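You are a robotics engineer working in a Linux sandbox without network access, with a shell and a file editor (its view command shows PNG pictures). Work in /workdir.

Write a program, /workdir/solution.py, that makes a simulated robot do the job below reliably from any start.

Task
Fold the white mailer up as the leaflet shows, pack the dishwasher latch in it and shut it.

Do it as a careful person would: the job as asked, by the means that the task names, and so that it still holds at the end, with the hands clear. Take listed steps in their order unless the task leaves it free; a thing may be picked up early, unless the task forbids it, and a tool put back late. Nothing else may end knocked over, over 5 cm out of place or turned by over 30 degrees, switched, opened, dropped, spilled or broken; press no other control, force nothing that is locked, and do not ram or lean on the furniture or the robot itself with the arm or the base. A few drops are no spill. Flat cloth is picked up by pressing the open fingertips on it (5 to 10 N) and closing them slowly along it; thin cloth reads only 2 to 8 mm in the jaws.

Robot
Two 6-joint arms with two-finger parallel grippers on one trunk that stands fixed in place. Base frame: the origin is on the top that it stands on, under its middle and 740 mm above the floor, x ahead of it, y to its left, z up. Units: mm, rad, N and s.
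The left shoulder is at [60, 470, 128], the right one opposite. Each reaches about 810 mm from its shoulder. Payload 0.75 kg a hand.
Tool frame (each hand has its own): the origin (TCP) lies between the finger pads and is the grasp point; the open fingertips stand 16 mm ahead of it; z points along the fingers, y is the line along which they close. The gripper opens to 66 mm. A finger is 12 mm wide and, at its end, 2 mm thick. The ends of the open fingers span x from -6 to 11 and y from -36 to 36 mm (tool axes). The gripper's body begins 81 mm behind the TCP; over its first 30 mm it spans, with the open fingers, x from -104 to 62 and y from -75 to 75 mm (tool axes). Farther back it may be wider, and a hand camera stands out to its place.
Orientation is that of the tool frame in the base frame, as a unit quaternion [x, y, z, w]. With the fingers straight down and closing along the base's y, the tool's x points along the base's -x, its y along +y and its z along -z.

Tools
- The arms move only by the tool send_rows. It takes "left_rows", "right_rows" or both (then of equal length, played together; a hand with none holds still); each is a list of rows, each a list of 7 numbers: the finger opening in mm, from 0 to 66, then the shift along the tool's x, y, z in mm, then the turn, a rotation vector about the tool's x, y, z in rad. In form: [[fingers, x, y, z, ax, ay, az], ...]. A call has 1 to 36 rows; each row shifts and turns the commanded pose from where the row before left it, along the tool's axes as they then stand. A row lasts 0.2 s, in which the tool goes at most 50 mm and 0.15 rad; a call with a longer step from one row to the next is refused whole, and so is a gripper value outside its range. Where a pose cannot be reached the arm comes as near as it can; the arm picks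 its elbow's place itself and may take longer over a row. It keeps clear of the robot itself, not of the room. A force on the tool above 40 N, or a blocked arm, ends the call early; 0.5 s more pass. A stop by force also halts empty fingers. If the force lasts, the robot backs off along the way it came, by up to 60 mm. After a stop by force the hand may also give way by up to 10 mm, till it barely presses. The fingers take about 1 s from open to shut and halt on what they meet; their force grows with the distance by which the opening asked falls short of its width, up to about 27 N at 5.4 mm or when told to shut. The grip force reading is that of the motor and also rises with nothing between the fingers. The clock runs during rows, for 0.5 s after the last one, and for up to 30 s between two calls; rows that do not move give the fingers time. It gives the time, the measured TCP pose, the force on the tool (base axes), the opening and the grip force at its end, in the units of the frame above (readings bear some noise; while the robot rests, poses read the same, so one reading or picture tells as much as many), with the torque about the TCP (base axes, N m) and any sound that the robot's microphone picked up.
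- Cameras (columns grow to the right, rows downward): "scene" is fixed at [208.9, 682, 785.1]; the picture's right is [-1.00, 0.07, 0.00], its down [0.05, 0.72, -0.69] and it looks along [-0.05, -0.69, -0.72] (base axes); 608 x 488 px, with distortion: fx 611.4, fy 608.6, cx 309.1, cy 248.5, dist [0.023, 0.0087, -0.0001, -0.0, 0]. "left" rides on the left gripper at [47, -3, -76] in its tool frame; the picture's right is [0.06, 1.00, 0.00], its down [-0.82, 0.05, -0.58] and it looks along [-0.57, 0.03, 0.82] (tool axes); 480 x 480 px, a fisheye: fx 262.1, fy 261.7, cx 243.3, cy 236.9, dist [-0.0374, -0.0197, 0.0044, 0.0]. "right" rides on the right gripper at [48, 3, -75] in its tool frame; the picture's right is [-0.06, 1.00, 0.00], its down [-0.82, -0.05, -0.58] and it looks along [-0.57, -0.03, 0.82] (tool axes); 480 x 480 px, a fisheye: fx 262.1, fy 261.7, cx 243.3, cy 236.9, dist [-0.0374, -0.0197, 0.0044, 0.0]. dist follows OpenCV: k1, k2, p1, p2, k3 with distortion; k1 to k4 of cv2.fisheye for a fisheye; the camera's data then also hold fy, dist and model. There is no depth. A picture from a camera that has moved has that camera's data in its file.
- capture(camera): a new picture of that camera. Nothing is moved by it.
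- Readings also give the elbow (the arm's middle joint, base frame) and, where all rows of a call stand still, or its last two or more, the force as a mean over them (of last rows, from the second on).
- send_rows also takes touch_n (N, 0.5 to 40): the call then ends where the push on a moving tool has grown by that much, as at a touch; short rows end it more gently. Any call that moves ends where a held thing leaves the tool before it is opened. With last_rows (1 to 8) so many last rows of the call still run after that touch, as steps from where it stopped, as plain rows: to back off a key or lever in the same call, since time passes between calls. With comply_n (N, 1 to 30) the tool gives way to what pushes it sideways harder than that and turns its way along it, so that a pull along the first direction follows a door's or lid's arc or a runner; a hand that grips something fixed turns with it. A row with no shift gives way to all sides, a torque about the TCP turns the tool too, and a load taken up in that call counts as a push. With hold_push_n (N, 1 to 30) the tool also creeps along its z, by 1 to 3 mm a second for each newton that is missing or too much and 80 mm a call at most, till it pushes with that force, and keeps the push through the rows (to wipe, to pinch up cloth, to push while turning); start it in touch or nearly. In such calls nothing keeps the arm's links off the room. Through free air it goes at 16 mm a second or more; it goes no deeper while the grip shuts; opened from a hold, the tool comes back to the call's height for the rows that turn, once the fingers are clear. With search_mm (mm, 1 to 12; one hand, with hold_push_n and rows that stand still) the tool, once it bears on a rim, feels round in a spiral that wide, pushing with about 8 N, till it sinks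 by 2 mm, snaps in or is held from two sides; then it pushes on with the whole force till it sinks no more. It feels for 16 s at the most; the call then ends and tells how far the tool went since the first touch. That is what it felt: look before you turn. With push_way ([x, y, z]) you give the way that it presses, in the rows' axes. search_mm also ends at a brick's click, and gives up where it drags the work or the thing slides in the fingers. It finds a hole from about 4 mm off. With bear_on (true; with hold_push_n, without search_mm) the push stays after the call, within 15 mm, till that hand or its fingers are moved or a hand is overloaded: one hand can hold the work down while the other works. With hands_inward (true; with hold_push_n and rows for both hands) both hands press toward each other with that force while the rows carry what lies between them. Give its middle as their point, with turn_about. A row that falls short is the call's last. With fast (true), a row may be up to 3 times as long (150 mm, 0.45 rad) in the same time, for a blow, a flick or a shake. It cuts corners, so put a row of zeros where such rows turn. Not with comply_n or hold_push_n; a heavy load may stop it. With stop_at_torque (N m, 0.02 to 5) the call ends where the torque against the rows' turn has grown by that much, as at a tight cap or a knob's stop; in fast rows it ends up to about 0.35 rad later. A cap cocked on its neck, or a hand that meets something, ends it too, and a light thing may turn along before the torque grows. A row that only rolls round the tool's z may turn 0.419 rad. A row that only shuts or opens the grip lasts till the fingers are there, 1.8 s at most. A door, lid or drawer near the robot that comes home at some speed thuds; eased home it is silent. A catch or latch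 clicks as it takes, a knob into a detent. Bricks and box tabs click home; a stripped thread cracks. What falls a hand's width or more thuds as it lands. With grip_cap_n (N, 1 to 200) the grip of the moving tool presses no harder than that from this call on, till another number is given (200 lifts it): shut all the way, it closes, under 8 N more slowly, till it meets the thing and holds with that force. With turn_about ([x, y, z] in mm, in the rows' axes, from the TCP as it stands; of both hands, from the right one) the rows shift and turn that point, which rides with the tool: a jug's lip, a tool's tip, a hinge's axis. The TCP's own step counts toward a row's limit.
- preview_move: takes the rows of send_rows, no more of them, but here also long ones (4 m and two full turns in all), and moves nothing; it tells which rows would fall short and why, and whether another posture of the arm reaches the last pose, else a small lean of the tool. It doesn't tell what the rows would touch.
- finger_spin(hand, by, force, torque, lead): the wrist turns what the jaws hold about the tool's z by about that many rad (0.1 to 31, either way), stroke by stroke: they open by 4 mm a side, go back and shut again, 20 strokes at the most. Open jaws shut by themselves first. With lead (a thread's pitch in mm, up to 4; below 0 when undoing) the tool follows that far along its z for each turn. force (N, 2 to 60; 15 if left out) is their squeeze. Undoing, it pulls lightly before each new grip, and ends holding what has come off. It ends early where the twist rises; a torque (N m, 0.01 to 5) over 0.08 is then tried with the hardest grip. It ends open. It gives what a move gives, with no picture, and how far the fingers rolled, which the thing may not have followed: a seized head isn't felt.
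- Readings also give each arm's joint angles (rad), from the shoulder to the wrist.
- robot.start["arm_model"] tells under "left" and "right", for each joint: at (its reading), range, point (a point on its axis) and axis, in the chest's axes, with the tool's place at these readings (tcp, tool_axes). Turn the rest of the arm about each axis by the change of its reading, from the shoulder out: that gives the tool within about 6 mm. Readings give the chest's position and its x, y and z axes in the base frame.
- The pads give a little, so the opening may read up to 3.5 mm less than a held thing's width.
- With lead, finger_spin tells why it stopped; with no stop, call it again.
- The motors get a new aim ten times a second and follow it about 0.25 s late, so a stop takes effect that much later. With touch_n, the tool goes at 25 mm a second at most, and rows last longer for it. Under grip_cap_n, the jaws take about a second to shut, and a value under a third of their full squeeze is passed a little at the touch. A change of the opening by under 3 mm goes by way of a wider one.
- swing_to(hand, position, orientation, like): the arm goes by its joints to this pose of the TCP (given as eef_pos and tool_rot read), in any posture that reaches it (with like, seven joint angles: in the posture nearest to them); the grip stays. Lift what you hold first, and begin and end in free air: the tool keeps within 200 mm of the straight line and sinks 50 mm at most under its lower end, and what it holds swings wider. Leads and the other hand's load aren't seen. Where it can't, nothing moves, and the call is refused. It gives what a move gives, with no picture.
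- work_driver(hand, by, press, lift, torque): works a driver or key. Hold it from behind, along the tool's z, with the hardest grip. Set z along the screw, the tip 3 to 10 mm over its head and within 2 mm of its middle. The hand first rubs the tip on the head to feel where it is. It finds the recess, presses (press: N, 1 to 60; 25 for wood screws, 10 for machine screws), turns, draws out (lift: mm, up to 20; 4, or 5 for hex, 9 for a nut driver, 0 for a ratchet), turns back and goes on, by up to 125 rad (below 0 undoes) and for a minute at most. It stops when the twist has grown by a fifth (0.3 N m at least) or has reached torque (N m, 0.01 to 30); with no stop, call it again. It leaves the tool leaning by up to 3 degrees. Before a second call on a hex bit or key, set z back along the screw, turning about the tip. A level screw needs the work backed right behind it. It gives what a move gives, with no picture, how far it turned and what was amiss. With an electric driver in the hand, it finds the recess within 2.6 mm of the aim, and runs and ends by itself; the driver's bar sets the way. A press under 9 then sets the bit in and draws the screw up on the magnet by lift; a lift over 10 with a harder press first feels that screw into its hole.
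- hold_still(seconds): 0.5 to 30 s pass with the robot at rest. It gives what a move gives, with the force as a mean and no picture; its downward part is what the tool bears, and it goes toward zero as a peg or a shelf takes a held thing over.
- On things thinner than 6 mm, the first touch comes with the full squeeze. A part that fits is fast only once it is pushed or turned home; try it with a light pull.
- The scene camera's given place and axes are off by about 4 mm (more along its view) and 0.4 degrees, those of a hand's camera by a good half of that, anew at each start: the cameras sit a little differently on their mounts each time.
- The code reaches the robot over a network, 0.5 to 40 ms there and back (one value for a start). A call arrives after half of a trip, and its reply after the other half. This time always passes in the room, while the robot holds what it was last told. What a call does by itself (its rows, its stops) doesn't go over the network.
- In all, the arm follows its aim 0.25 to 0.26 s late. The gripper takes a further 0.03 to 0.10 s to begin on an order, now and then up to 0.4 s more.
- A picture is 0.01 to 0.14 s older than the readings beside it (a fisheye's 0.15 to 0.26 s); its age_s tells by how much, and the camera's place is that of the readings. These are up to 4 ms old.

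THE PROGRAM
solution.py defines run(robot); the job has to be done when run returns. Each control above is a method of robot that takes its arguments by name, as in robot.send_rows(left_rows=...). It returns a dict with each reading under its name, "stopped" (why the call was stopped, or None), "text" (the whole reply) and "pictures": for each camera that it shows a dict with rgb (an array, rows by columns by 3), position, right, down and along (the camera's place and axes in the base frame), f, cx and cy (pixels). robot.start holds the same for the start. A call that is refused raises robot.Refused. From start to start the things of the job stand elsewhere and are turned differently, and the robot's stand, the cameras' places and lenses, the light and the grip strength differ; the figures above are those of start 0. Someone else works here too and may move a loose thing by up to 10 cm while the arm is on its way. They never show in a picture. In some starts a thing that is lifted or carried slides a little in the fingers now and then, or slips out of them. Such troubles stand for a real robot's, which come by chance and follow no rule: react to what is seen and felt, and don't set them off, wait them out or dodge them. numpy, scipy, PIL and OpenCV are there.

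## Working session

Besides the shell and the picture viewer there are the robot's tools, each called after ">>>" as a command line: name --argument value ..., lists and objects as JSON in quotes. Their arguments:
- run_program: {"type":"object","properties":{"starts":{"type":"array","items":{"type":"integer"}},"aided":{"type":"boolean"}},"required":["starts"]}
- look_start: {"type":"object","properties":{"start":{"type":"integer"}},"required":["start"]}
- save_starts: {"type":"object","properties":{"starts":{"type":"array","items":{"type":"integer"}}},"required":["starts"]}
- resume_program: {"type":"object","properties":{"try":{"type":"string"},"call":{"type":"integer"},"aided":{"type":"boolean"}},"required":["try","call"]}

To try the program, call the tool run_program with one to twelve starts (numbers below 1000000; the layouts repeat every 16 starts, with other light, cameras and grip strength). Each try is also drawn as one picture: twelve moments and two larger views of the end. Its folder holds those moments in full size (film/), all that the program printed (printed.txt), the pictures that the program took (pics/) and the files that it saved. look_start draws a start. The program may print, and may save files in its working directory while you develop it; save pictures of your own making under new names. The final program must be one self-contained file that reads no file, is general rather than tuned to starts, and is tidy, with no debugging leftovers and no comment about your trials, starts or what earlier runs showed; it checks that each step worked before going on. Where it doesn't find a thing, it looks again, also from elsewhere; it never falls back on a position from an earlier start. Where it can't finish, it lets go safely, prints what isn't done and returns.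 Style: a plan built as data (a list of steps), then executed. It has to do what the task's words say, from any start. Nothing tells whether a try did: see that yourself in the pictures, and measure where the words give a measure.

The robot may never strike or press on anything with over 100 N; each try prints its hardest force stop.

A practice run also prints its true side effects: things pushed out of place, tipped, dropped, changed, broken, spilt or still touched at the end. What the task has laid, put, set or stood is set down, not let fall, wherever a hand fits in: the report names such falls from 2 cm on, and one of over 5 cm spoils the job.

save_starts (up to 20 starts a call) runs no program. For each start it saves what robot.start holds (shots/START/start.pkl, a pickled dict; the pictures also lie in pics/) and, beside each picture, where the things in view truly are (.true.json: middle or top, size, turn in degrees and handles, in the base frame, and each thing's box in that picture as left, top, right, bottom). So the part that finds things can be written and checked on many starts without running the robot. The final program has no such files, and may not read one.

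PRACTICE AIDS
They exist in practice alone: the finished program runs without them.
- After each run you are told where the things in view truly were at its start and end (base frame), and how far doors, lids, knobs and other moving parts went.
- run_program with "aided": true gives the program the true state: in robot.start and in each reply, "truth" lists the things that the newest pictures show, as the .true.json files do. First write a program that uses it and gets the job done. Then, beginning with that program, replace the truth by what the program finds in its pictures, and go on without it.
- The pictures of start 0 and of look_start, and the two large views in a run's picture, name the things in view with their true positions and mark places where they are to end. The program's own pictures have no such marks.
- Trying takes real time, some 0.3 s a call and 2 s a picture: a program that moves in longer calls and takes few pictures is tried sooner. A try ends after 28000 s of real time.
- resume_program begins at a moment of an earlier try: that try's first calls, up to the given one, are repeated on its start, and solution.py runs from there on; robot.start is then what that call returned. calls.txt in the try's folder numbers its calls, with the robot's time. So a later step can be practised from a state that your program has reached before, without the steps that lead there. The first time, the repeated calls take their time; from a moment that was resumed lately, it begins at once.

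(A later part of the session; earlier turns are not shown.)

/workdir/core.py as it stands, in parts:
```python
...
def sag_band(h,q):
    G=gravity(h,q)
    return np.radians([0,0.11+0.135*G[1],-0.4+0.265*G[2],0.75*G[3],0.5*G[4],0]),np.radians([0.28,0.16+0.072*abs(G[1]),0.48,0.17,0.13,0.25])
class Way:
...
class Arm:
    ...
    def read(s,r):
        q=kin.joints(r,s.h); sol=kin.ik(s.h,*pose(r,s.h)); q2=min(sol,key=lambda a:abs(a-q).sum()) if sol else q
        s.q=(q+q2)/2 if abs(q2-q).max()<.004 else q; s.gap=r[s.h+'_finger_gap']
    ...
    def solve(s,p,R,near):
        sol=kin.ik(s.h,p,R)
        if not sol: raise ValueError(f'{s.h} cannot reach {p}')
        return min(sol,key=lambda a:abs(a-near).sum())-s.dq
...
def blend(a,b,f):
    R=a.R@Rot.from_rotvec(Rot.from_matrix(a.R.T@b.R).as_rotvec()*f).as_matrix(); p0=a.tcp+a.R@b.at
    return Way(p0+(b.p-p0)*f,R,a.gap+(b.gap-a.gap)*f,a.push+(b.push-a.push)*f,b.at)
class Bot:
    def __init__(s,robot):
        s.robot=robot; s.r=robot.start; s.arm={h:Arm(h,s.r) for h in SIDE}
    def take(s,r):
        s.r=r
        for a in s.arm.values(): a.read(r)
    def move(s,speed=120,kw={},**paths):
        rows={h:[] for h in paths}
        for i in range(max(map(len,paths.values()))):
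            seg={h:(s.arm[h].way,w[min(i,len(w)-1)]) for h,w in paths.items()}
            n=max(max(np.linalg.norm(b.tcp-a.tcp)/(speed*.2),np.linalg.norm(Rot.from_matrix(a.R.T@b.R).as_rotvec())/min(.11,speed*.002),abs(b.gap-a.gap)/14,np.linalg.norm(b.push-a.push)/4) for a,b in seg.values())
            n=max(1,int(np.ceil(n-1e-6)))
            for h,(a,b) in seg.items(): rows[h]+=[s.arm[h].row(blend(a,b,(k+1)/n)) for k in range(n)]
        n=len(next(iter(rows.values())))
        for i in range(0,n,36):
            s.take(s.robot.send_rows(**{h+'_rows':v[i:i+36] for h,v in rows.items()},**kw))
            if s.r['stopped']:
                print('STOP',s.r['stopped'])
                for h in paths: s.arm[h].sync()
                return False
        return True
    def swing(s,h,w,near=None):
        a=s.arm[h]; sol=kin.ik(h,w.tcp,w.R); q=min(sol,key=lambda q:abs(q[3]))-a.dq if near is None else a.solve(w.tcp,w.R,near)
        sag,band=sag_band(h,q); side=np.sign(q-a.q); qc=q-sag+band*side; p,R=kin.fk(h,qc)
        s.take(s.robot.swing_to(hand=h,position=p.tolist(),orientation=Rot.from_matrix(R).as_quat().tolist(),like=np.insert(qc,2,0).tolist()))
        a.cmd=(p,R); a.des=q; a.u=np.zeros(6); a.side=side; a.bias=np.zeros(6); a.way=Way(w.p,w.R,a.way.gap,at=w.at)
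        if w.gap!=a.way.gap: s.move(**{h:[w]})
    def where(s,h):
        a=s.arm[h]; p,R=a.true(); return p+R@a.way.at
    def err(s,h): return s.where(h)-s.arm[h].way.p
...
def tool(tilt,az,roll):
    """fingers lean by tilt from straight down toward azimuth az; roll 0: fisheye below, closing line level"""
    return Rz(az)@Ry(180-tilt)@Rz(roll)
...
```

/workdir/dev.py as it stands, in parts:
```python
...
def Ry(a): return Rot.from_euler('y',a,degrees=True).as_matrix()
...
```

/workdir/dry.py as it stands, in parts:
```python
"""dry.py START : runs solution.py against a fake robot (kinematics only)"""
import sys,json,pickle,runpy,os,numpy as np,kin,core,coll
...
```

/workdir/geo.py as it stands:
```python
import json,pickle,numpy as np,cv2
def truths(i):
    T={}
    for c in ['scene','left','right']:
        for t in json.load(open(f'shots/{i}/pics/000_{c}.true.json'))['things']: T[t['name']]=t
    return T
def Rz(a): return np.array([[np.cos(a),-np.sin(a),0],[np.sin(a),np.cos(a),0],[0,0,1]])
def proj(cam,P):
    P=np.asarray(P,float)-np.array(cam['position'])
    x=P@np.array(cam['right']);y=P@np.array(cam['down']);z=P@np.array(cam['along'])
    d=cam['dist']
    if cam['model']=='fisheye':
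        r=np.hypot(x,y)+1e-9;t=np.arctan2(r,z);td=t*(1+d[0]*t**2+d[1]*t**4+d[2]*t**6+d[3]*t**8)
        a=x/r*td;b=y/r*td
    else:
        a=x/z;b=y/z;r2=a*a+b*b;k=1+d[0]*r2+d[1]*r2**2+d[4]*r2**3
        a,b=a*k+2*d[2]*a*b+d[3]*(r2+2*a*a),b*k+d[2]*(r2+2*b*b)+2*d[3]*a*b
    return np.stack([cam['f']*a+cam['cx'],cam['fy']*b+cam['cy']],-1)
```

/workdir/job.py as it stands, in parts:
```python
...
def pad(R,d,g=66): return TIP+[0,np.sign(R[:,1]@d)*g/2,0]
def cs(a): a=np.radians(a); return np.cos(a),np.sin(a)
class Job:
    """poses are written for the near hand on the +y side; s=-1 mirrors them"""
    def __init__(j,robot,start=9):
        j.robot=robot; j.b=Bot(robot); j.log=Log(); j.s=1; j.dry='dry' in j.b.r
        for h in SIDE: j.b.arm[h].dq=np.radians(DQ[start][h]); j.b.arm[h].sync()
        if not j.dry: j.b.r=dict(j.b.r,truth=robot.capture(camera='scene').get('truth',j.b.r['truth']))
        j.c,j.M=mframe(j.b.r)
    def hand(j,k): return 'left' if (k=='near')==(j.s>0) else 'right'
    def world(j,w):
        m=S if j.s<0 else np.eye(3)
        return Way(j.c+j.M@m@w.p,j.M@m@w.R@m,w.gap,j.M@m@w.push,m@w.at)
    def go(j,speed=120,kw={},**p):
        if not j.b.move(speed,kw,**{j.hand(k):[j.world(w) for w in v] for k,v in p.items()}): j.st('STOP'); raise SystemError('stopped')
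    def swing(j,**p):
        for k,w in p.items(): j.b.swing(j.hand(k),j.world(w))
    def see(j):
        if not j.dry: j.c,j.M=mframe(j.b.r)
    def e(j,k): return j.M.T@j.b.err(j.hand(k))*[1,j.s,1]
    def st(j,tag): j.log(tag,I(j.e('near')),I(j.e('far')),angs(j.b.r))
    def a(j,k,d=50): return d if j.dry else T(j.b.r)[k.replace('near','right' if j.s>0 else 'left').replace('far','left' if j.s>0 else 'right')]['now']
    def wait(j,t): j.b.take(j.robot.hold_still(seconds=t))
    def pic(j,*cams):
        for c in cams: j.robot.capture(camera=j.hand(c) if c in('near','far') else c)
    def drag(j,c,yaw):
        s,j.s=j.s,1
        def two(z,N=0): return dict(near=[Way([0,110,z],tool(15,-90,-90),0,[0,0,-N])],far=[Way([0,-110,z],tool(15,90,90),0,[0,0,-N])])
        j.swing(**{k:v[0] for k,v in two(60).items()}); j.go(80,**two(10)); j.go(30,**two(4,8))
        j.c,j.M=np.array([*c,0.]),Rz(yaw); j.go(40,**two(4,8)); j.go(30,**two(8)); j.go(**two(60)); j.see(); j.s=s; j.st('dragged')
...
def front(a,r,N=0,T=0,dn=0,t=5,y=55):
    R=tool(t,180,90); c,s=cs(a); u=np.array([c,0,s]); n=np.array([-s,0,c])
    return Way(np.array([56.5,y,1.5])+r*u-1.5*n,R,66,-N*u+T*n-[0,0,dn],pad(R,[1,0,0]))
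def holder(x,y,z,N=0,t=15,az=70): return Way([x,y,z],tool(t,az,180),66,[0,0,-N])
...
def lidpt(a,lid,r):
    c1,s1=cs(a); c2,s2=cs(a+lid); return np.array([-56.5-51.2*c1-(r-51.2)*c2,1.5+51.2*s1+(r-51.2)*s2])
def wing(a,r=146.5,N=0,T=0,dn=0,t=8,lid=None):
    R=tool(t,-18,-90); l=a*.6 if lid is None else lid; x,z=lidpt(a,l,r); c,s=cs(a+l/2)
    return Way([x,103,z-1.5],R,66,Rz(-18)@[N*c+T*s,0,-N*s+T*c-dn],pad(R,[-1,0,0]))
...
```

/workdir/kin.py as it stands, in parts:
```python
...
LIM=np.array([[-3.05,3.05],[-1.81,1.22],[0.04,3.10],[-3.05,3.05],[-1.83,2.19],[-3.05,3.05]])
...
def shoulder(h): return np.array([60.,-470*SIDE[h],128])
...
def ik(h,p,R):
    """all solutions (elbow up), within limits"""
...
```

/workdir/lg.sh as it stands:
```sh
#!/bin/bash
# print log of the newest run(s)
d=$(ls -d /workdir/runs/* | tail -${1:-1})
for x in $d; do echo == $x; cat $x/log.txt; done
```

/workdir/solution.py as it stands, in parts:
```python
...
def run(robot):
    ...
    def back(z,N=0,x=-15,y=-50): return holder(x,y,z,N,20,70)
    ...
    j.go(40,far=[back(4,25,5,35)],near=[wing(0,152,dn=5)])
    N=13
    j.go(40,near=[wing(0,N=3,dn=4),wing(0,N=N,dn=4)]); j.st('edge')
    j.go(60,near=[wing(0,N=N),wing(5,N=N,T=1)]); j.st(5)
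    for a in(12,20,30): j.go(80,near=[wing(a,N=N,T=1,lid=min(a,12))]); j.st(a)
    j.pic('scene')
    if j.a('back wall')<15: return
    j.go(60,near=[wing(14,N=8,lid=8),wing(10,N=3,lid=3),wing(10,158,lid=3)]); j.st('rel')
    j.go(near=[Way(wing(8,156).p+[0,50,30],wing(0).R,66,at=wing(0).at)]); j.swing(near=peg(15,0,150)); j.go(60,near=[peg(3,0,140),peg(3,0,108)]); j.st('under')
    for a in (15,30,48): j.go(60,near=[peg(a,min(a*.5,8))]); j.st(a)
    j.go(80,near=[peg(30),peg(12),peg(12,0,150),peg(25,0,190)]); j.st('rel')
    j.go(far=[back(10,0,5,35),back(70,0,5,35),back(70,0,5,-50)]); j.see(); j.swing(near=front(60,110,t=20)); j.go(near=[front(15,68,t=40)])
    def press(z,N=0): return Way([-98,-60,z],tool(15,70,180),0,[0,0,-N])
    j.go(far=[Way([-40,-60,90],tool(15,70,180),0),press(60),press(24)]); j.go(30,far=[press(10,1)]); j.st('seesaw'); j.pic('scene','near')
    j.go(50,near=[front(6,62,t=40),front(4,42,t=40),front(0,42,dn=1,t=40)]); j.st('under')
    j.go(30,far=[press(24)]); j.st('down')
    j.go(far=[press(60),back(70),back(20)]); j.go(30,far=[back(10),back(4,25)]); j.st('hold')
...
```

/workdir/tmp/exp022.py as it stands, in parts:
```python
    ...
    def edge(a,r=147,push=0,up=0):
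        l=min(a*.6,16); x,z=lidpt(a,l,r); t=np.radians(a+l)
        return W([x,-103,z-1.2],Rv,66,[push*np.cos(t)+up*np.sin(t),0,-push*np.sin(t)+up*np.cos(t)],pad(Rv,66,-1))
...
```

```bash
cd /workdir && python3 - <<'E'
s=open('solution.py').read()
a=s.index("    j.go(near=[Way(wing(8,156)")
s=s[:a]+'''    j.go(near=[Way(wing(8,156).p+[0,50,80],wing(0).R,66,at=wing(0).at)],far=[back(10,0,5,35),back(70,0,5,35),back(120,0,5,-60)]); j.see()
    j.drag((225,-30),-4); j.pic('scene')
'''
open('solution.py','w').write(s)
E
python3 dry.py 9 2>&1 | grep -v '^  ' | tail -12
```

```text
dry ok 32 calls
```

>>> run_program --starts '[9]' --aided true

```text
start 9: the program ran to its end; ended at 40 s after 23 calls; force stops 0; side effects: mailer is still touched; picture: runs/035_start9/film.png
truly, at the start (base frame, mm): white mailer middle [239.0, -42.0, 2.0], turned 101.0 degrees; dishwasher latch middle [283.0, 200.0, 12.0], turned 150.0 degrees; white mailer inside top [235.0, -43.0, 3.0], turned 101.0 degrees; white mailer left front ear middle [340.0, -138.0, 2.0], turned to -0.0 degrees (shut 90.0, open 0.0); white mailer left outer wall middle [262.0, -159.0, 2.0], turned to -0.0 degrees (shut 90.0, open 0.0); white mailer front wall middle [319.0, -26.0, 2.0], turned to 0.0 degrees (shut 90.0, open 0.0); white mailer left wall top middle [268.0, -187.0, 2.0], turned to 0.0 degrees (shut 90.0, open 0.0); white mailer left inner wall middle [273.0, -215.0, 2.0], turned to 0.0 degrees (shut 90.0, open 0.0); white mailer left back ear middle [182.0, -170.0, 2.0], turned to 0.0 degrees (shut 90.0, open 0.0); white mailer right front ear middle [295.0, 86.0, 2.0], turned to -0.0 degrees (shut 90.0, open 0.0); white mailer back wall middle [158.0, -58.0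, 2.0], turned to -0.0 degrees (shut 90.0, open 0.0); white mailer right inner wall middle [204.0, 131.0, 2.0], turned to 0.0 degrees (shut 90.0, open 0.0); white mailer right wall top middle [209.0, 103.0, 2.0], turned to 0.0 degrees (shut 90.0, open 0.0); white mailer right outer wall middle [215.0, 75.0, 2.0], turned to -0.0 degrees (shut 90.0, open 0.0); white mailer left lid wing middle [98.0, -173.0, 2.0], turned to 0.0 degrees (shut 90.0, open 0.0); white mailer lid middle [79.0, -74.0, 2.0], turned to -0.0 degrees (shut 90.0, open 0.0)
truly, at the end (base frame, mm): white mailer middle [225.0, -99.0, 2.0], turned 118.0 degrees; dishwasher latch middle [283.0, 200.0, 12.0], turned 150.0 degrees; white mailer inside top [222.0, -101.0, 3.0], turned 118.0 degrees; white mailer front wall middle [298.0, -61.0, 2.0], turned to 0.3 degrees (shut 90.0, open 0.0); white mailer back wall middle [153.0, -137.0, 2.0], turned to 0.2 degrees (shut 90.0, open 0.0); white mailer left outer wall middle [281.0, -204.0, 2.0], turned to 0.1 degrees (shut 90.0, open 0.0); white mailer left lid wing middle [127.0, -264.0, 2.0], turned to 0.1 degrees (shut 90.0, open 0.0); white mailer left front ear middle [350.0, -162.0, 2.0], turned to 0.0 degrees (shut 90.0, open 0.0); white mailer left back ear middle [207.0, -238.0, 2.0], turned to 0.0 degrees (shut 90.0, open 0.0); white mailer left wall top middle [294.0, -230.0, 2.0], turned to 0.1 degrees (shut 90.0, open 0.0); white mailer right outer wall middle [170.0, 7.0, 2.0], turned to 0.1 degrees (shut 90.0, open 0.0); white mailer lid middle [82.0, -174.0, 2.0], turned to 0.5 degrees (shut 90.0, open 0.0); white mailer left inner wall middle [308.0, -255.0, 2.0], turned to -0.0 degrees (shut 90.0, open 0.0); white mailer right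 front ear middle [244.0, 40.0, 2.0], turned to 0.0 degrees (shut 90.0, open 0.0); white mailer right back ear middle [101.0, -35.0, 2.0], turned to 0.1 degrees (shut 90.0, open 0.0); white mailer right wall top middle [157.0, 32.0, 2.0], turned to 0.2 degrees (shut 90.0, open 0.0)
truly, parts that move: white mailer left front ear turns from 90 (shut) to 0 (open) degrees: -0 at the start, -0 to -0 on the way, 0 at the end; white mailer left outer wall turns from 90 (shut) to 0 (open) degrees: -0 at the start, -0 to 0.1 on the way, 0.1 at the end; white mailer front wall turns from 90 (shut) to 0 (open) degrees: 0 at the start, 0 to 0.3 on the way, 0.3 at the end; white mailer left wall top turns from 90 (shut) to 0 (open) degrees: 0 at the start, 0 to 0.1 on the way, 0.1 at the end; white mailer left inner wall turns from 90 (shut) to 0 (open) degrees: 0 at the start, 0 to 0 on the way, -0 at the end; white mailer left back ear turns from 90 (shut) to 0 (open) degrees: 0 at the start, 0 to 0 on the way, 0 at the end; white mailer right front ear turns from 90 (shut) to 0 (open) degrees: -0 at the start, -0 to 0.1 on the way, 0 at the end; white mailer back wall turns from 90 (shut) to 0 (open) degrees: -0 at the start, -0 to 0.2 on the way, 0.2 at the end
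```

```bash
cd /workdir && ./lg.sh; ls runs/035*/pics/*.png | tail -4
```

```text
== /workdir/runs/035_start9
dragged [-2 0 -1] [0 -1 0] (225,-100) y28 
edge [0 -2 1] [2 -3 -2] (225,-99) y28 
5 [9 -9 5] [2 -3 -1] (225,-99) y28 
12 [8 -6 4] [2 -3 -2] (225,-99) y28 
20 [8 -5 3] [2 -3 -2] (225,-99) y28 
30 [7 -3 1] [2 -3 -2] (225,-99) y28 
runs/035_start9/pics/000_right.png
runs/035_start9/pics/000_scene.png
runs/035_start9/pics/001_scene.png
runs/035_start9/pics/029_scene.png
```

```bash
cd /workdir
sed -n 5,40p tmp/exp017.py
```

```text
    b=Bot(robot); log=Log()
    for h in SIDE: b.arm[h].dq=np.radians(DQ[9][h])
    c,M=mframe(robot.start); robot.capture(camera='scene')
    def W(p,R,g=0,push=(0,0,0),at=TIP): return Way(c+M@np.array(p,float),M@R,g,M@np.array(push,float),at)
    def st(tag): log(tag,I(M.T@b.err('left')),I(M.T@b.err('right')),'F',I(M.T@b.r['right_ft_force']),angs(b.r))
    def Rs(t): return Ry(-t)@tool(0,90,0)
    def pad(R,g,sgn): return TIP+[0,sgn*np.sign(R[0,1])*g/2,0]
    def pinch(t,x=45,z=3,g=66,gc=None,dn=0): return W([x,50,z],Rs(t),g if gc is None else gc,[0,0,-dn],pad(Rs(t),g,-1))
    Ru=tool(48,178,-90); R0=tool(0,180,-90)
    def arc(a,r,push=0,off=0,R=Ru,tan=0):
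        a=np.radians(a); u=np.array([np.cos(a),0,np.sin(a)]); n=np.array([np.sin(a),0,-np.cos(a)])
        return W(np.array([56.5,-68,1.5])+r*u+off*n,R,66,-push*u-tan*n,pad(R,66,1))
    Rl,Rr=tool(15,-90,180),tool(15,90,180)
    def two(z,N=0): return dict(left=[W([0,110,z],Rl,0,[0,0,-N])],right=[W([0,-110,z],Rr,0,[0,0,-N])])
    b.swing('left',two(60)['left'][0]); b.swing('right',two(60)['right'][0]); b.move(**two(10),speed=80); b.move(**two(4,8),speed=30); st('two')
    c,M=np.array([230,-25,0.]),Rz(-3); b.move(**two(4,8),speed=40); st('dragged'); b.move(**two(8),speed=30); b.move(**two(60)); st('free')
    if 'dry' not in b.r: c,M=mframe(b.r)
    b.swing('left',pinch(-2,z=50)); b.swing('right',arc(25,62)); st('above')
    b.move(left=[pinch(-2,z=12),pinch(-2,z=3,dn=20)],right=[arc(10,60),arc(.5,58)],speed=30); st('press')
    b.move(left=[pinch(-2,g=61,gc=0,dn=20)],speed=30,kw=dict(grip_cap_n=10)); st('pinch')
    b.move(left=[pinch(4,g=61,gc=0,dn=20)],speed=30); st('lift')
    b.move(right=[arc(.5,43)],speed=30); st('under')
    b.move(right=[arc(3,43,1)],speed=30); st('touch')
    b.move(left=[pinch(4,g=66,dn=20,x=45.5)],speed=30); st('open')
    for a in (10,20,30,45):
        b.move(right=[arc(a,43,2,1.5,tan=4)],speed=30); st(a)
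    b.move(right=[arc(5,43,0,1.5)],speed=30); st('rel')
    if 'dry' not in b.r and T(b.r)['front wall']['now']<8: return
    Rh=tool(20,-90,180)
    b.move(left=[pinch(0,z=8),pinch(0,z=45,x=45),W([-30,60,40],Rh,66)],speed=80); st('away')
    if 'dry' not in b.r: c,M=mframe(b.r)
    b.move(left=[W([-30,60,10],Rh,66),W([-30,60,3],Rh,66,push=[0,0,-25])],speed=30); st('hold')
    def Rb(f): return blend(Way([0,0,0],Ru),Way([0,0,0],R0),f).R
    for a in (20,40,50,60,70,80):
        b.move(right=[arc(a,40,0,1.5,Rb(max(0,a-30)/50),tan=4)],speed=30); st(a)
    a0=80
```

```bash
cd /workdir && cat >> job.py <<'E'
def pinch(t,z=3,g=66,gc=None,dn=0,x=45,y=45):
    R=Ry(-t)@tool(0,90,0); return Way([x,y,z],R,g if gc is None else gc,[0,0,-dn],pad(R,[-1,0,0],g))
def peg(a,lid=0,y=104,r=100,t=52,N=0):
    R=tool(t,-90,90); x,z=lidpt(a,lid,r); c,s=cs(a+lid); off=13*s+(15*c if c>0 else 0)*c if c>-.3 else 6
    return Way([x-off*s,y,max(6,z-off*c)],R,0,[N*s,0,N*c])
E
python3 - <<'E'
s=open('core.py').read()
s=s.replace("""    def swing(s,h,w,near=None):
        a=s.arm[h]; sol=kin.ik(h,w.tcp,w.R); q=min(sol,key=lambda q:abs(q[3]))-a.dq if near is None else a.solve(w.tcp,w.R,near)
""","""    def swing(s,h,w,then=()):
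        a=s.arm[h]; sol=kin.ik(h,w.tcp,w.R)
        if not sol: raise ValueError(f'{h} cannot reach {w.p}')
        q=max(sol,key=lambda q:min(margin(h,q,[w,*then]),.25)-.01*abs(q[3]))-a.dq
""")
s=s.replace("class Bot:","""def margin(h,q,path):
    m=9
    for a,b in zip(path,path[1:]+path[-1:]):
        for f in (.25,.5,.75,1):
            w=blend(a,b,f); sol=kin.ik(h,w.tcp,w.R)
            if not sol: return -1
            n=min(sol,key=lambda x:abs(x-q).sum())
            if abs(n-q).max()>1.3: return -1
            q=n; m=min(m,(q-kin.LIM[:,0]).min(),(kin.LIM[:,1]-q).min())
    return m
class Bot:""")
open('core.py','w').write(s)
s=open('job.py').read()
s=s.replace("for k,w in p.items(): j.b.swing(j.hand(k),j.world(w))","for k,w in p.items():\n            w=[j.world(x) for x in (w if isinstance(w,list) else [w])]; j.b.swing(j.hand(k),w[0],w[1:])")
open('job.py','w').write(s)
E
cat > solution.py <<'E'
import os,sys
sys.path.insert(0,'/workdir')
from job import *
def run(robot):
    j=Job(robot); j.drag((205,-118),32); j.s=-1
    def back(z,N=0,x=-15,y=-50,t=20): return holder(x,y,z,N,t,65)
    j.go(far=[Way([0,-110,120],tool(15,90,90),0)]); j.swing(far=back(120,y=-90),near=pinch(-2,70))
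    for cap in (14,17,20):
        j.go(near=[pinch(-2,12)]); j.go(30,near=[pinch(-2,dn=28)])
        j.go(30,dict(grip_cap_n=cap),near=[pinch(-2,g=61,gc=0,dn=28)]); j.st('pinch')
        j.go(100,near=[pinch(22,g=61,gc=0,dn=28)]); j.st(cap); j.log(j.b.r['right_finger_gap'])
        j.go(60,near=[pinch(8,g=61,gc=0,dn=28)]); j.go(60,dict(grip_cap_n=200),near=[pinch(8,dn=20),pinch(4,10),pinch(0,30)]); j.st('rel'); j.see()
        if j.a('front wall')>4: break
    else: return
    j.go(near=[pinch(0,50),front(20,75,t=20),front(3,58,t=45)],far=[back(60),back(12)]); j.go(30,far=[back(4,25)],near=[front(0,56,t=45)])
    j.go(40,near=[front(1,43,1,t=45)]); j.st('under')
    j.go(60,near=[front(10,43,2,4,t=45),front(20,44,2,5,t=40),front(30,44,3,5,t=35),front(50,42,2,6,t=25)]); j.st(50)
    j.go(60,near=[front(30,44,t=30),front(15,46,t=35),front(15,65,t=35),front(50,110,t=10)]); j.st('rel')
    if j.a('front wall')<12: return
    def press(z,N=0): return Way([99,-55,z],tool(20,65,180),0,[0,0,-N])
    j.go(far=[back(12),back(60)]); j.see(); j.go(far=[press(70),press(28)],near=[Way([0,150,120],front(0,0).R,0)])
    j.swing(near=[peg(40,y=190)]+[peg(a) for a in range(10,140,20)]); j.go(near=[peg(12,y=150)])
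    j.go(30,far=[press(6,1)]); j.st('seesaw'); j.pic('scene','near')
    j.go(60,near=[peg(12)]); j.st('under'); j.go(30,far=[press(28)]); j.st('down')
    def hold(z,N=0): return back(z,N,15,0,25)
    j.go(far=[press(70),hold(70),hold(25)]); j.go(30,far=[hold(10),hold(4,25)]); j.st('hold')
    if j.a('back wall')<4: return
    for a in (30,50,70): j.go(60,near=[peg(a,6,N=2)]); j.st(a)
    def fold(top): j.go(60,near=[peg(a,6,N=2) for a in range(40,top,15)]+[peg(top,6,N=3)]); j.st(top)
    def rel(top):
        j.go(60,near=[peg(a) for a in range(top,top//2-15,-15)]+[peg(top//2-15)]); a=j.a('back wall'); j.wait(5); j.log('  rest',a,j.a('back wall'))
    rel(70); fold(70); rel(70); fold(70); j.wait(25); j.st('held'); rel(70); j.pic('scene')
E
python3 dry.py 9 2>&1 | grep -v '^  ' | tail -12
```

```text
dry ok 42 calls
```

>>> run_program --starts '[9]' --aided true

```text
start 9: the program crashed; ended at 66 s after 35 calls; force stops 0; side effects: none; picture: runs/036_start9/film.png
truly, at the start (base frame, mm): white mailer middle [239.0, -42.0, 2.0], turned 101.0 degrees; dishwasher latch middle [283.0, 200.0, 12.0], turned 150.0 degrees; white mailer inside top [235.0, -43.0, 3.0], turned 101.0 degrees; white mailer left front ear middle [340.0, -138.0, 2.0], turned to -0.0 degrees (shut 90.0, open 0.0); white mailer left outer wall middle [262.0, -159.0, 2.0], turned to -0.0 degrees (shut 90.0, open 0.0); white mailer front wall middle [319.0, -26.0, 2.0], turned to 0.0 degrees (shut 90.0, open 0.0); white mailer left wall top middle [268.0, -187.0, 2.0], turned to 0.0 degrees (shut 90.0, open 0.0); white mailer left inner wall middle [273.0, -215.0, 2.0], turned to 0.0 degrees (shut 90.0, open 0.0); white mailer left back ear middle [182.0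, -170.0, 2.0], turned to 0.0 degrees (shut 90.0, open 0.0); white mailer right front ear middle [295.0, 86.0, 2.0], turned to -0.0 degrees (shut 90.0, open 0.0); white mailer back wall middle [158.0, -58.0, 2.0], turned to -0.0 degrees (shut 90.0, open 0.0); white mailer right inner wall middle [204.0, 131.0, 2.0], turned to 0.0 degrees (shut 90.0, open 0.0); white mailer right wall top middle [209.0, 103.0, 2.0], turned to 0.0 degrees (shut 90.0, open 0.0); white mailer right outer wall middle [215.0, 75.0, 2.0], turned to -0.0 degrees (shut 90.0, open 0.0); white mailer left lid wing middle [98.0, -173.0, 2.0], turned to 0.0 degrees (shut 90.0, open 0.0); white mailer lid middle [79.0, -74.0, 2.0], turned to -0.0 degrees (shut 90.0, open 0.0)
truly, at the end (base frame, mm): white mailer middle [201.0, -114.0, 2.0], turned 113.0 degrees; dishwasher latch middle [283.0, 200.0, 12.0], turned 150.0 degrees; white mailer inside top [197.0, -115.0, 3.0], turned 113.0 degrees; white mailer right front ear middle [229.0, 23.0, 10.0], turned to 0.0 degrees (shut 90.0, open 0.0); white mailer front wall middle [275.0, -82.0, 11.0], turned to 21.2 degrees (shut 90.0, open 0.0); white mailer right outer wall middle [155.0, -4.0, 2.0], turned to 0.2 degrees (shut 90.0, open 0.0); white mailer left wall top middle [258.0, -250.0, 2.0], turned to 0.1 degrees (shut 90.0, open 0.0); white mailer left inner wall middle [269.0, -276.0, 2.0], turned to 0.0 degrees (shut 90.0, open 0.0); white mailer right wall top middle [143.0, 23.0, 2.0], turned to 0.1 degrees (shut 90.0, open 0.0); white mailer left outer wall middle [247.0, -223.0, 2.0], turned to 0.3 degrees (shut 90.0, open 0.0); white mailer left front ear middle [318.0, -188.0, 10.0], turned to 0.0 degrees (shut 90.0, open 0.0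); white mailer right inner wall middle [132.0, 49.0, 2.0], turned to -0.0 degrees (shut 90.0, open 0.0); white mailer left back ear middle [171.0, -251.0, 2.0], turned to 0.3 degrees (shut 90.0, open 0.0); white mailer right back ear middle [82.0, -39.0, 2.0], turned to 0.1 degrees (shut 90.0, open 0.0); white mailer back wall middle [125.0, -146.0, 2.0], turned to 0.0 degrees (shut 90.0, open 0.0); white mailer left lid wing middle [89.0, -270.0, 2.0], turned to 0.1 degrees (shut 90.0, open 0.0)
truly, parts that move: white mailer left front ear turns from 90 (shut) to 0 (open) degrees: -0 at the start, -0 to -0 on the way, 0 at the end; white mailer left outer wall turns from 90 (shut) to 0 (open) degrees: -0 at the start, -0 to 0.5 on the way, 0.3 at the end; white mailer front wall turns from 90 (shut) to 0 (open) degrees: 0 at the start, 0 to 48.6 on the way, 21.2 at the end; white mailer left wall top turns from 90 (shut) to 0 (open) degrees: 0 at the start, 0 to 0.1 on the way, 0.1 at the end; white mailer left inner wall turns from 90 (shut) to 0 (open) degrees: 0 at the start, 0 to 0 on the way, 0 at the end; white mailer left back ear turns from 90 (shut) to 0 (open) degrees: 0 at the start, 0 to 0.3 on the way, 0.3 at the end; white mailer right front ear turns from 90 (shut) to 0 (open) degrees: -0 at the start, -0 to 0.1 on the way, 0 at the end; white mailer back wall turns from 90 (shut) to 0 (open) degrees: -0 at the start, -0 to 0.1 on the way, 0 at the end
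Traceback (most recent call last):
  File "solution.py", line 22, in run
    j.swing(near=[peg(40,y=190)]+[peg(a) for a in range(10,140,20)]); j.go(near=[peg(12,y=150)])
    ~~~~~~~^^^^^^^^^^^^^^^^^^^^^^^^^^^^^^^^^^^^^^^^^^^^^^^^^^^^^^^^^
  File "/workdir/job.py", line 20, in swing
    w=[j.world(x) for x in (w if isinstance(w,list) else [w])]; j.b.swing(j.hand(k),w[0],w[1:])
                                                                ~~~~~~~~~^^^^^^^^^^^^^^^^^^^^^^
  File "/workdir/core.py", line 79, in swing
    s.take(s.robot.swing_to(hand=h,position=p.tolist(),orientation=Rot.from_matrix(R).as_quat().tolist(),like=np.insert(qc,2,0).tolist()))
           ~~~~~~~~~~~~~~~~^^^^^^^^^^^^^^^^^^^^^^^^^^^^^^^^^^^^^^^^^^^^^^^^^^^^^^^^^^^^^^^^^^^^^^^^^^^^^^^^^^^^^^^^^^^^^^^^^^^^^^^^^^^^^^
Refused: it found no way there; nothing moved
```

```bash
cd /workdir && ./lg.sh; ls runs/036*/pics/*.png | tail -4
```

```text
== /workdir/runs/036_start9
dragged [-0 0 -0] [1 0 1] (210,-110) y27 
pinch [-1 2 -1] [1 -1 -0] (210,-110) y27 
14 [-15 3 -6] [1 -1 -0] (214,-108) y27 FW=3
25.6
rel [-0 -0 -0] [1 -0 0] (214,-108) y26 FW=3
pinch [-1 2 -0] [1 -0 0] (209,-111) y26 FW=6
17 [-3 4 -2] [1 -0 0] (206,-112) y25 FW=29
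48.0
rel [0 -1 -0] [1 -0 0] (202,-113) y24 FW=9
under [1 1 1] [1 -4 -2] (202,-113) y24 FW=9
50 [-0 3 -2] [-0 -4 -2] (201,-115) y23 FW=49
rel [0 -0 -0] [0 -4 -2] (201,-115) y23 FW=21
runs/036_start9/pics/000_left.png
runs/036_start9/pics/000_right.png
runs/036_start9/pics/000_scene.png
runs/036_start9/pics/001_scene.png
```

```bash
cd /workdir
python3 - <<'E'
s=open('job.py').read()
s=s.replace("""        j.robot=robot; j.b=Bot(robot);""","""        robot=Count(robot); j.robot=robot; j.b=Bot(robot);""")
s=s.replace("class Job:","""class Count:
    def __init__(s,robot): s.robot=robot; s.n=0; s.start=robot.start; s.Refused=robot.Refused
    def __getattr__(s,k):
        def f(**kw): s.n+=1; return getattr(s.robot,k)(**kw)
        return f
def play(robot,stages,base=0):
    j=Job(robot)
    if base:
        for h,a in j.b.arm.items(): j.b.swing(h,a.way,near=a.q)
    for s in stages:
        j.log('--',s.__name__,'after call',base+j.robot.n); j.see()
        try:
            if s(j) is False: j.log('FAILED'); return
        except (SystemError,robot.Refused) as e: j.log('ERR',e); return
    j.log('-- end after call',base+j.robot.n)
class Job:""")
s=s.replace("R=tool(t,-90,90); x,z=lidpt(a,lid,r); c,s=cs(a+lid); off","R=tool(t,-90,-90); x,z=lidpt(a,lid,r); c,s=cs(a+lid); off")
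open('job.py','w').write(s)
s=open('core.py').read()
s=s.replace("def swing(s,h,w,then=()):","def swing(s,h,w,then=(),near=None):").replace("        sag,band=sag_band(h,q); side=np.sign(q-a.q)","        if near is not None: q=a.solve(w.tcp,w.R,near)\n        sag,band=sag_band(h,q); side=np.sign(q-a.q)")
open('core.py','w').write(s)
E
cat > stages.py <<'E'
from job import *
def back(z,N=0,x=-15,y=-50,t=20): return holder(x,y,z,N,t,65)
def to_a(j): j.drag((212,-92),38); j.s=-1; j.go(far=[Way([0,-110,120],tool(15,90,90),0)])
def front_up(j):
    j.s=-1; j.swing(far=back(120,y=-90),near=pinch(-2,70))
    for cap in (15,15,17,17):
        j.go(near=[pinch(-2,12)]); j.go(30,near=[pinch(-2,dn=28)])
        j.go(30,dict(grip_cap_n=cap),near=[pinch(-2,g=61,gc=0,dn=28)])
        j.go(100,near=[pinch(18,g=61,gc=0,dn=28)]); j.st(cap); j.log(j.b.r['right_finger_gap'])
        j.go(60,near=[pinch(6,g=61,gc=0,dn=28)]); j.go(60,dict(grip_cap_n=200),near=[pinch(6,dn=20),pinch(4,10),pinch(0,30)]); j.st('rel'); j.see()
        if j.a('front wall')>5: break
    else: return False
    j.go(near=[pinch(0,50),front(20,75,t=20),front(3,58,t=45)],far=[back(60),back(12)]); j.go(30,far=[back(4,25)],near=[front(0,56,t=45)])
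    j.go(40,near=[front(1,43,1,t=45)]); j.st('under')
    j.go(60,near=[front(10,43,2,4,t=45),front(20,44,2,5,t=40),front(30,44,3,5,t=35),front(55,42,2,6,t=25)]); j.st(55)
    j.go(60,near=[front(30,44,t=30),front(15,46,t=35),front(15,65,t=35),front(50,110,t=10)]); j.st('rel')
    j.go(far=[back(12),back(60)],near=[Way([30,130,120],front(0,0).R,0)])
    return j.a('front wall')>12
def back_up(j):
    j.s=-1
    def press(z,N=0): return Way([99,-55,z],tool(20,65,180),0,[0,0,-N])
    j.go(far=[press(70),press(28)])
    j.swing(near=[peg(40,y=150,t=30)]+[peg(a) for a in range(10,140,20)]); j.go(near=[peg(12,y=140)])
    j.go(30,far=[press(6,1)]); j.st('seesaw'); j.pic('scene','near')
    j.go(60,near=[peg(12)]); j.st('under'); j.go(30,far=[press(28)]); j.st('down')
    def hold(z,N=0): return back(z,N,15,0,25)
    j.go(far=[press(70),hold(70),hold(25)]); j.go(30,far=[hold(10),hold(4,25)]); j.st('hold')
    if j.a('back wall')<4: return False
    for a in (30,50,70): j.go(60,near=[peg(a,6,N=2)]); j.st(a)
    def fold(top): j.go(60,near=[peg(a,6,N=2) for a in range(40,top,15)]+[peg(top,6,N=3)]); j.st(top)
    def rel(top):
        j.go(60,near=[peg(a) for a in range(top,top//2-15,-15)]+[peg(top//2-15)]); a=j.a('back wall'); j.wait(5); j.log('  rest',a,j.a('back wall'))
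    rel(70); fold(70); rel(70); fold(70); j.wait(25); j.st('held'); rel(70); j.pic('scene')
E
cat > solution.py <<'E'
import sys
sys.path.insert(0,'/workdir')
from stages import *
def run(robot): play(robot,[to_a,front_up,back_up])
E
python3 dry.py 9 2>&1 | grep -v '^  ' | tail -12
```

```text
Traceback (most recent call last):
ValueError: right cannot reach [327.8 -74.5  41.8]
```

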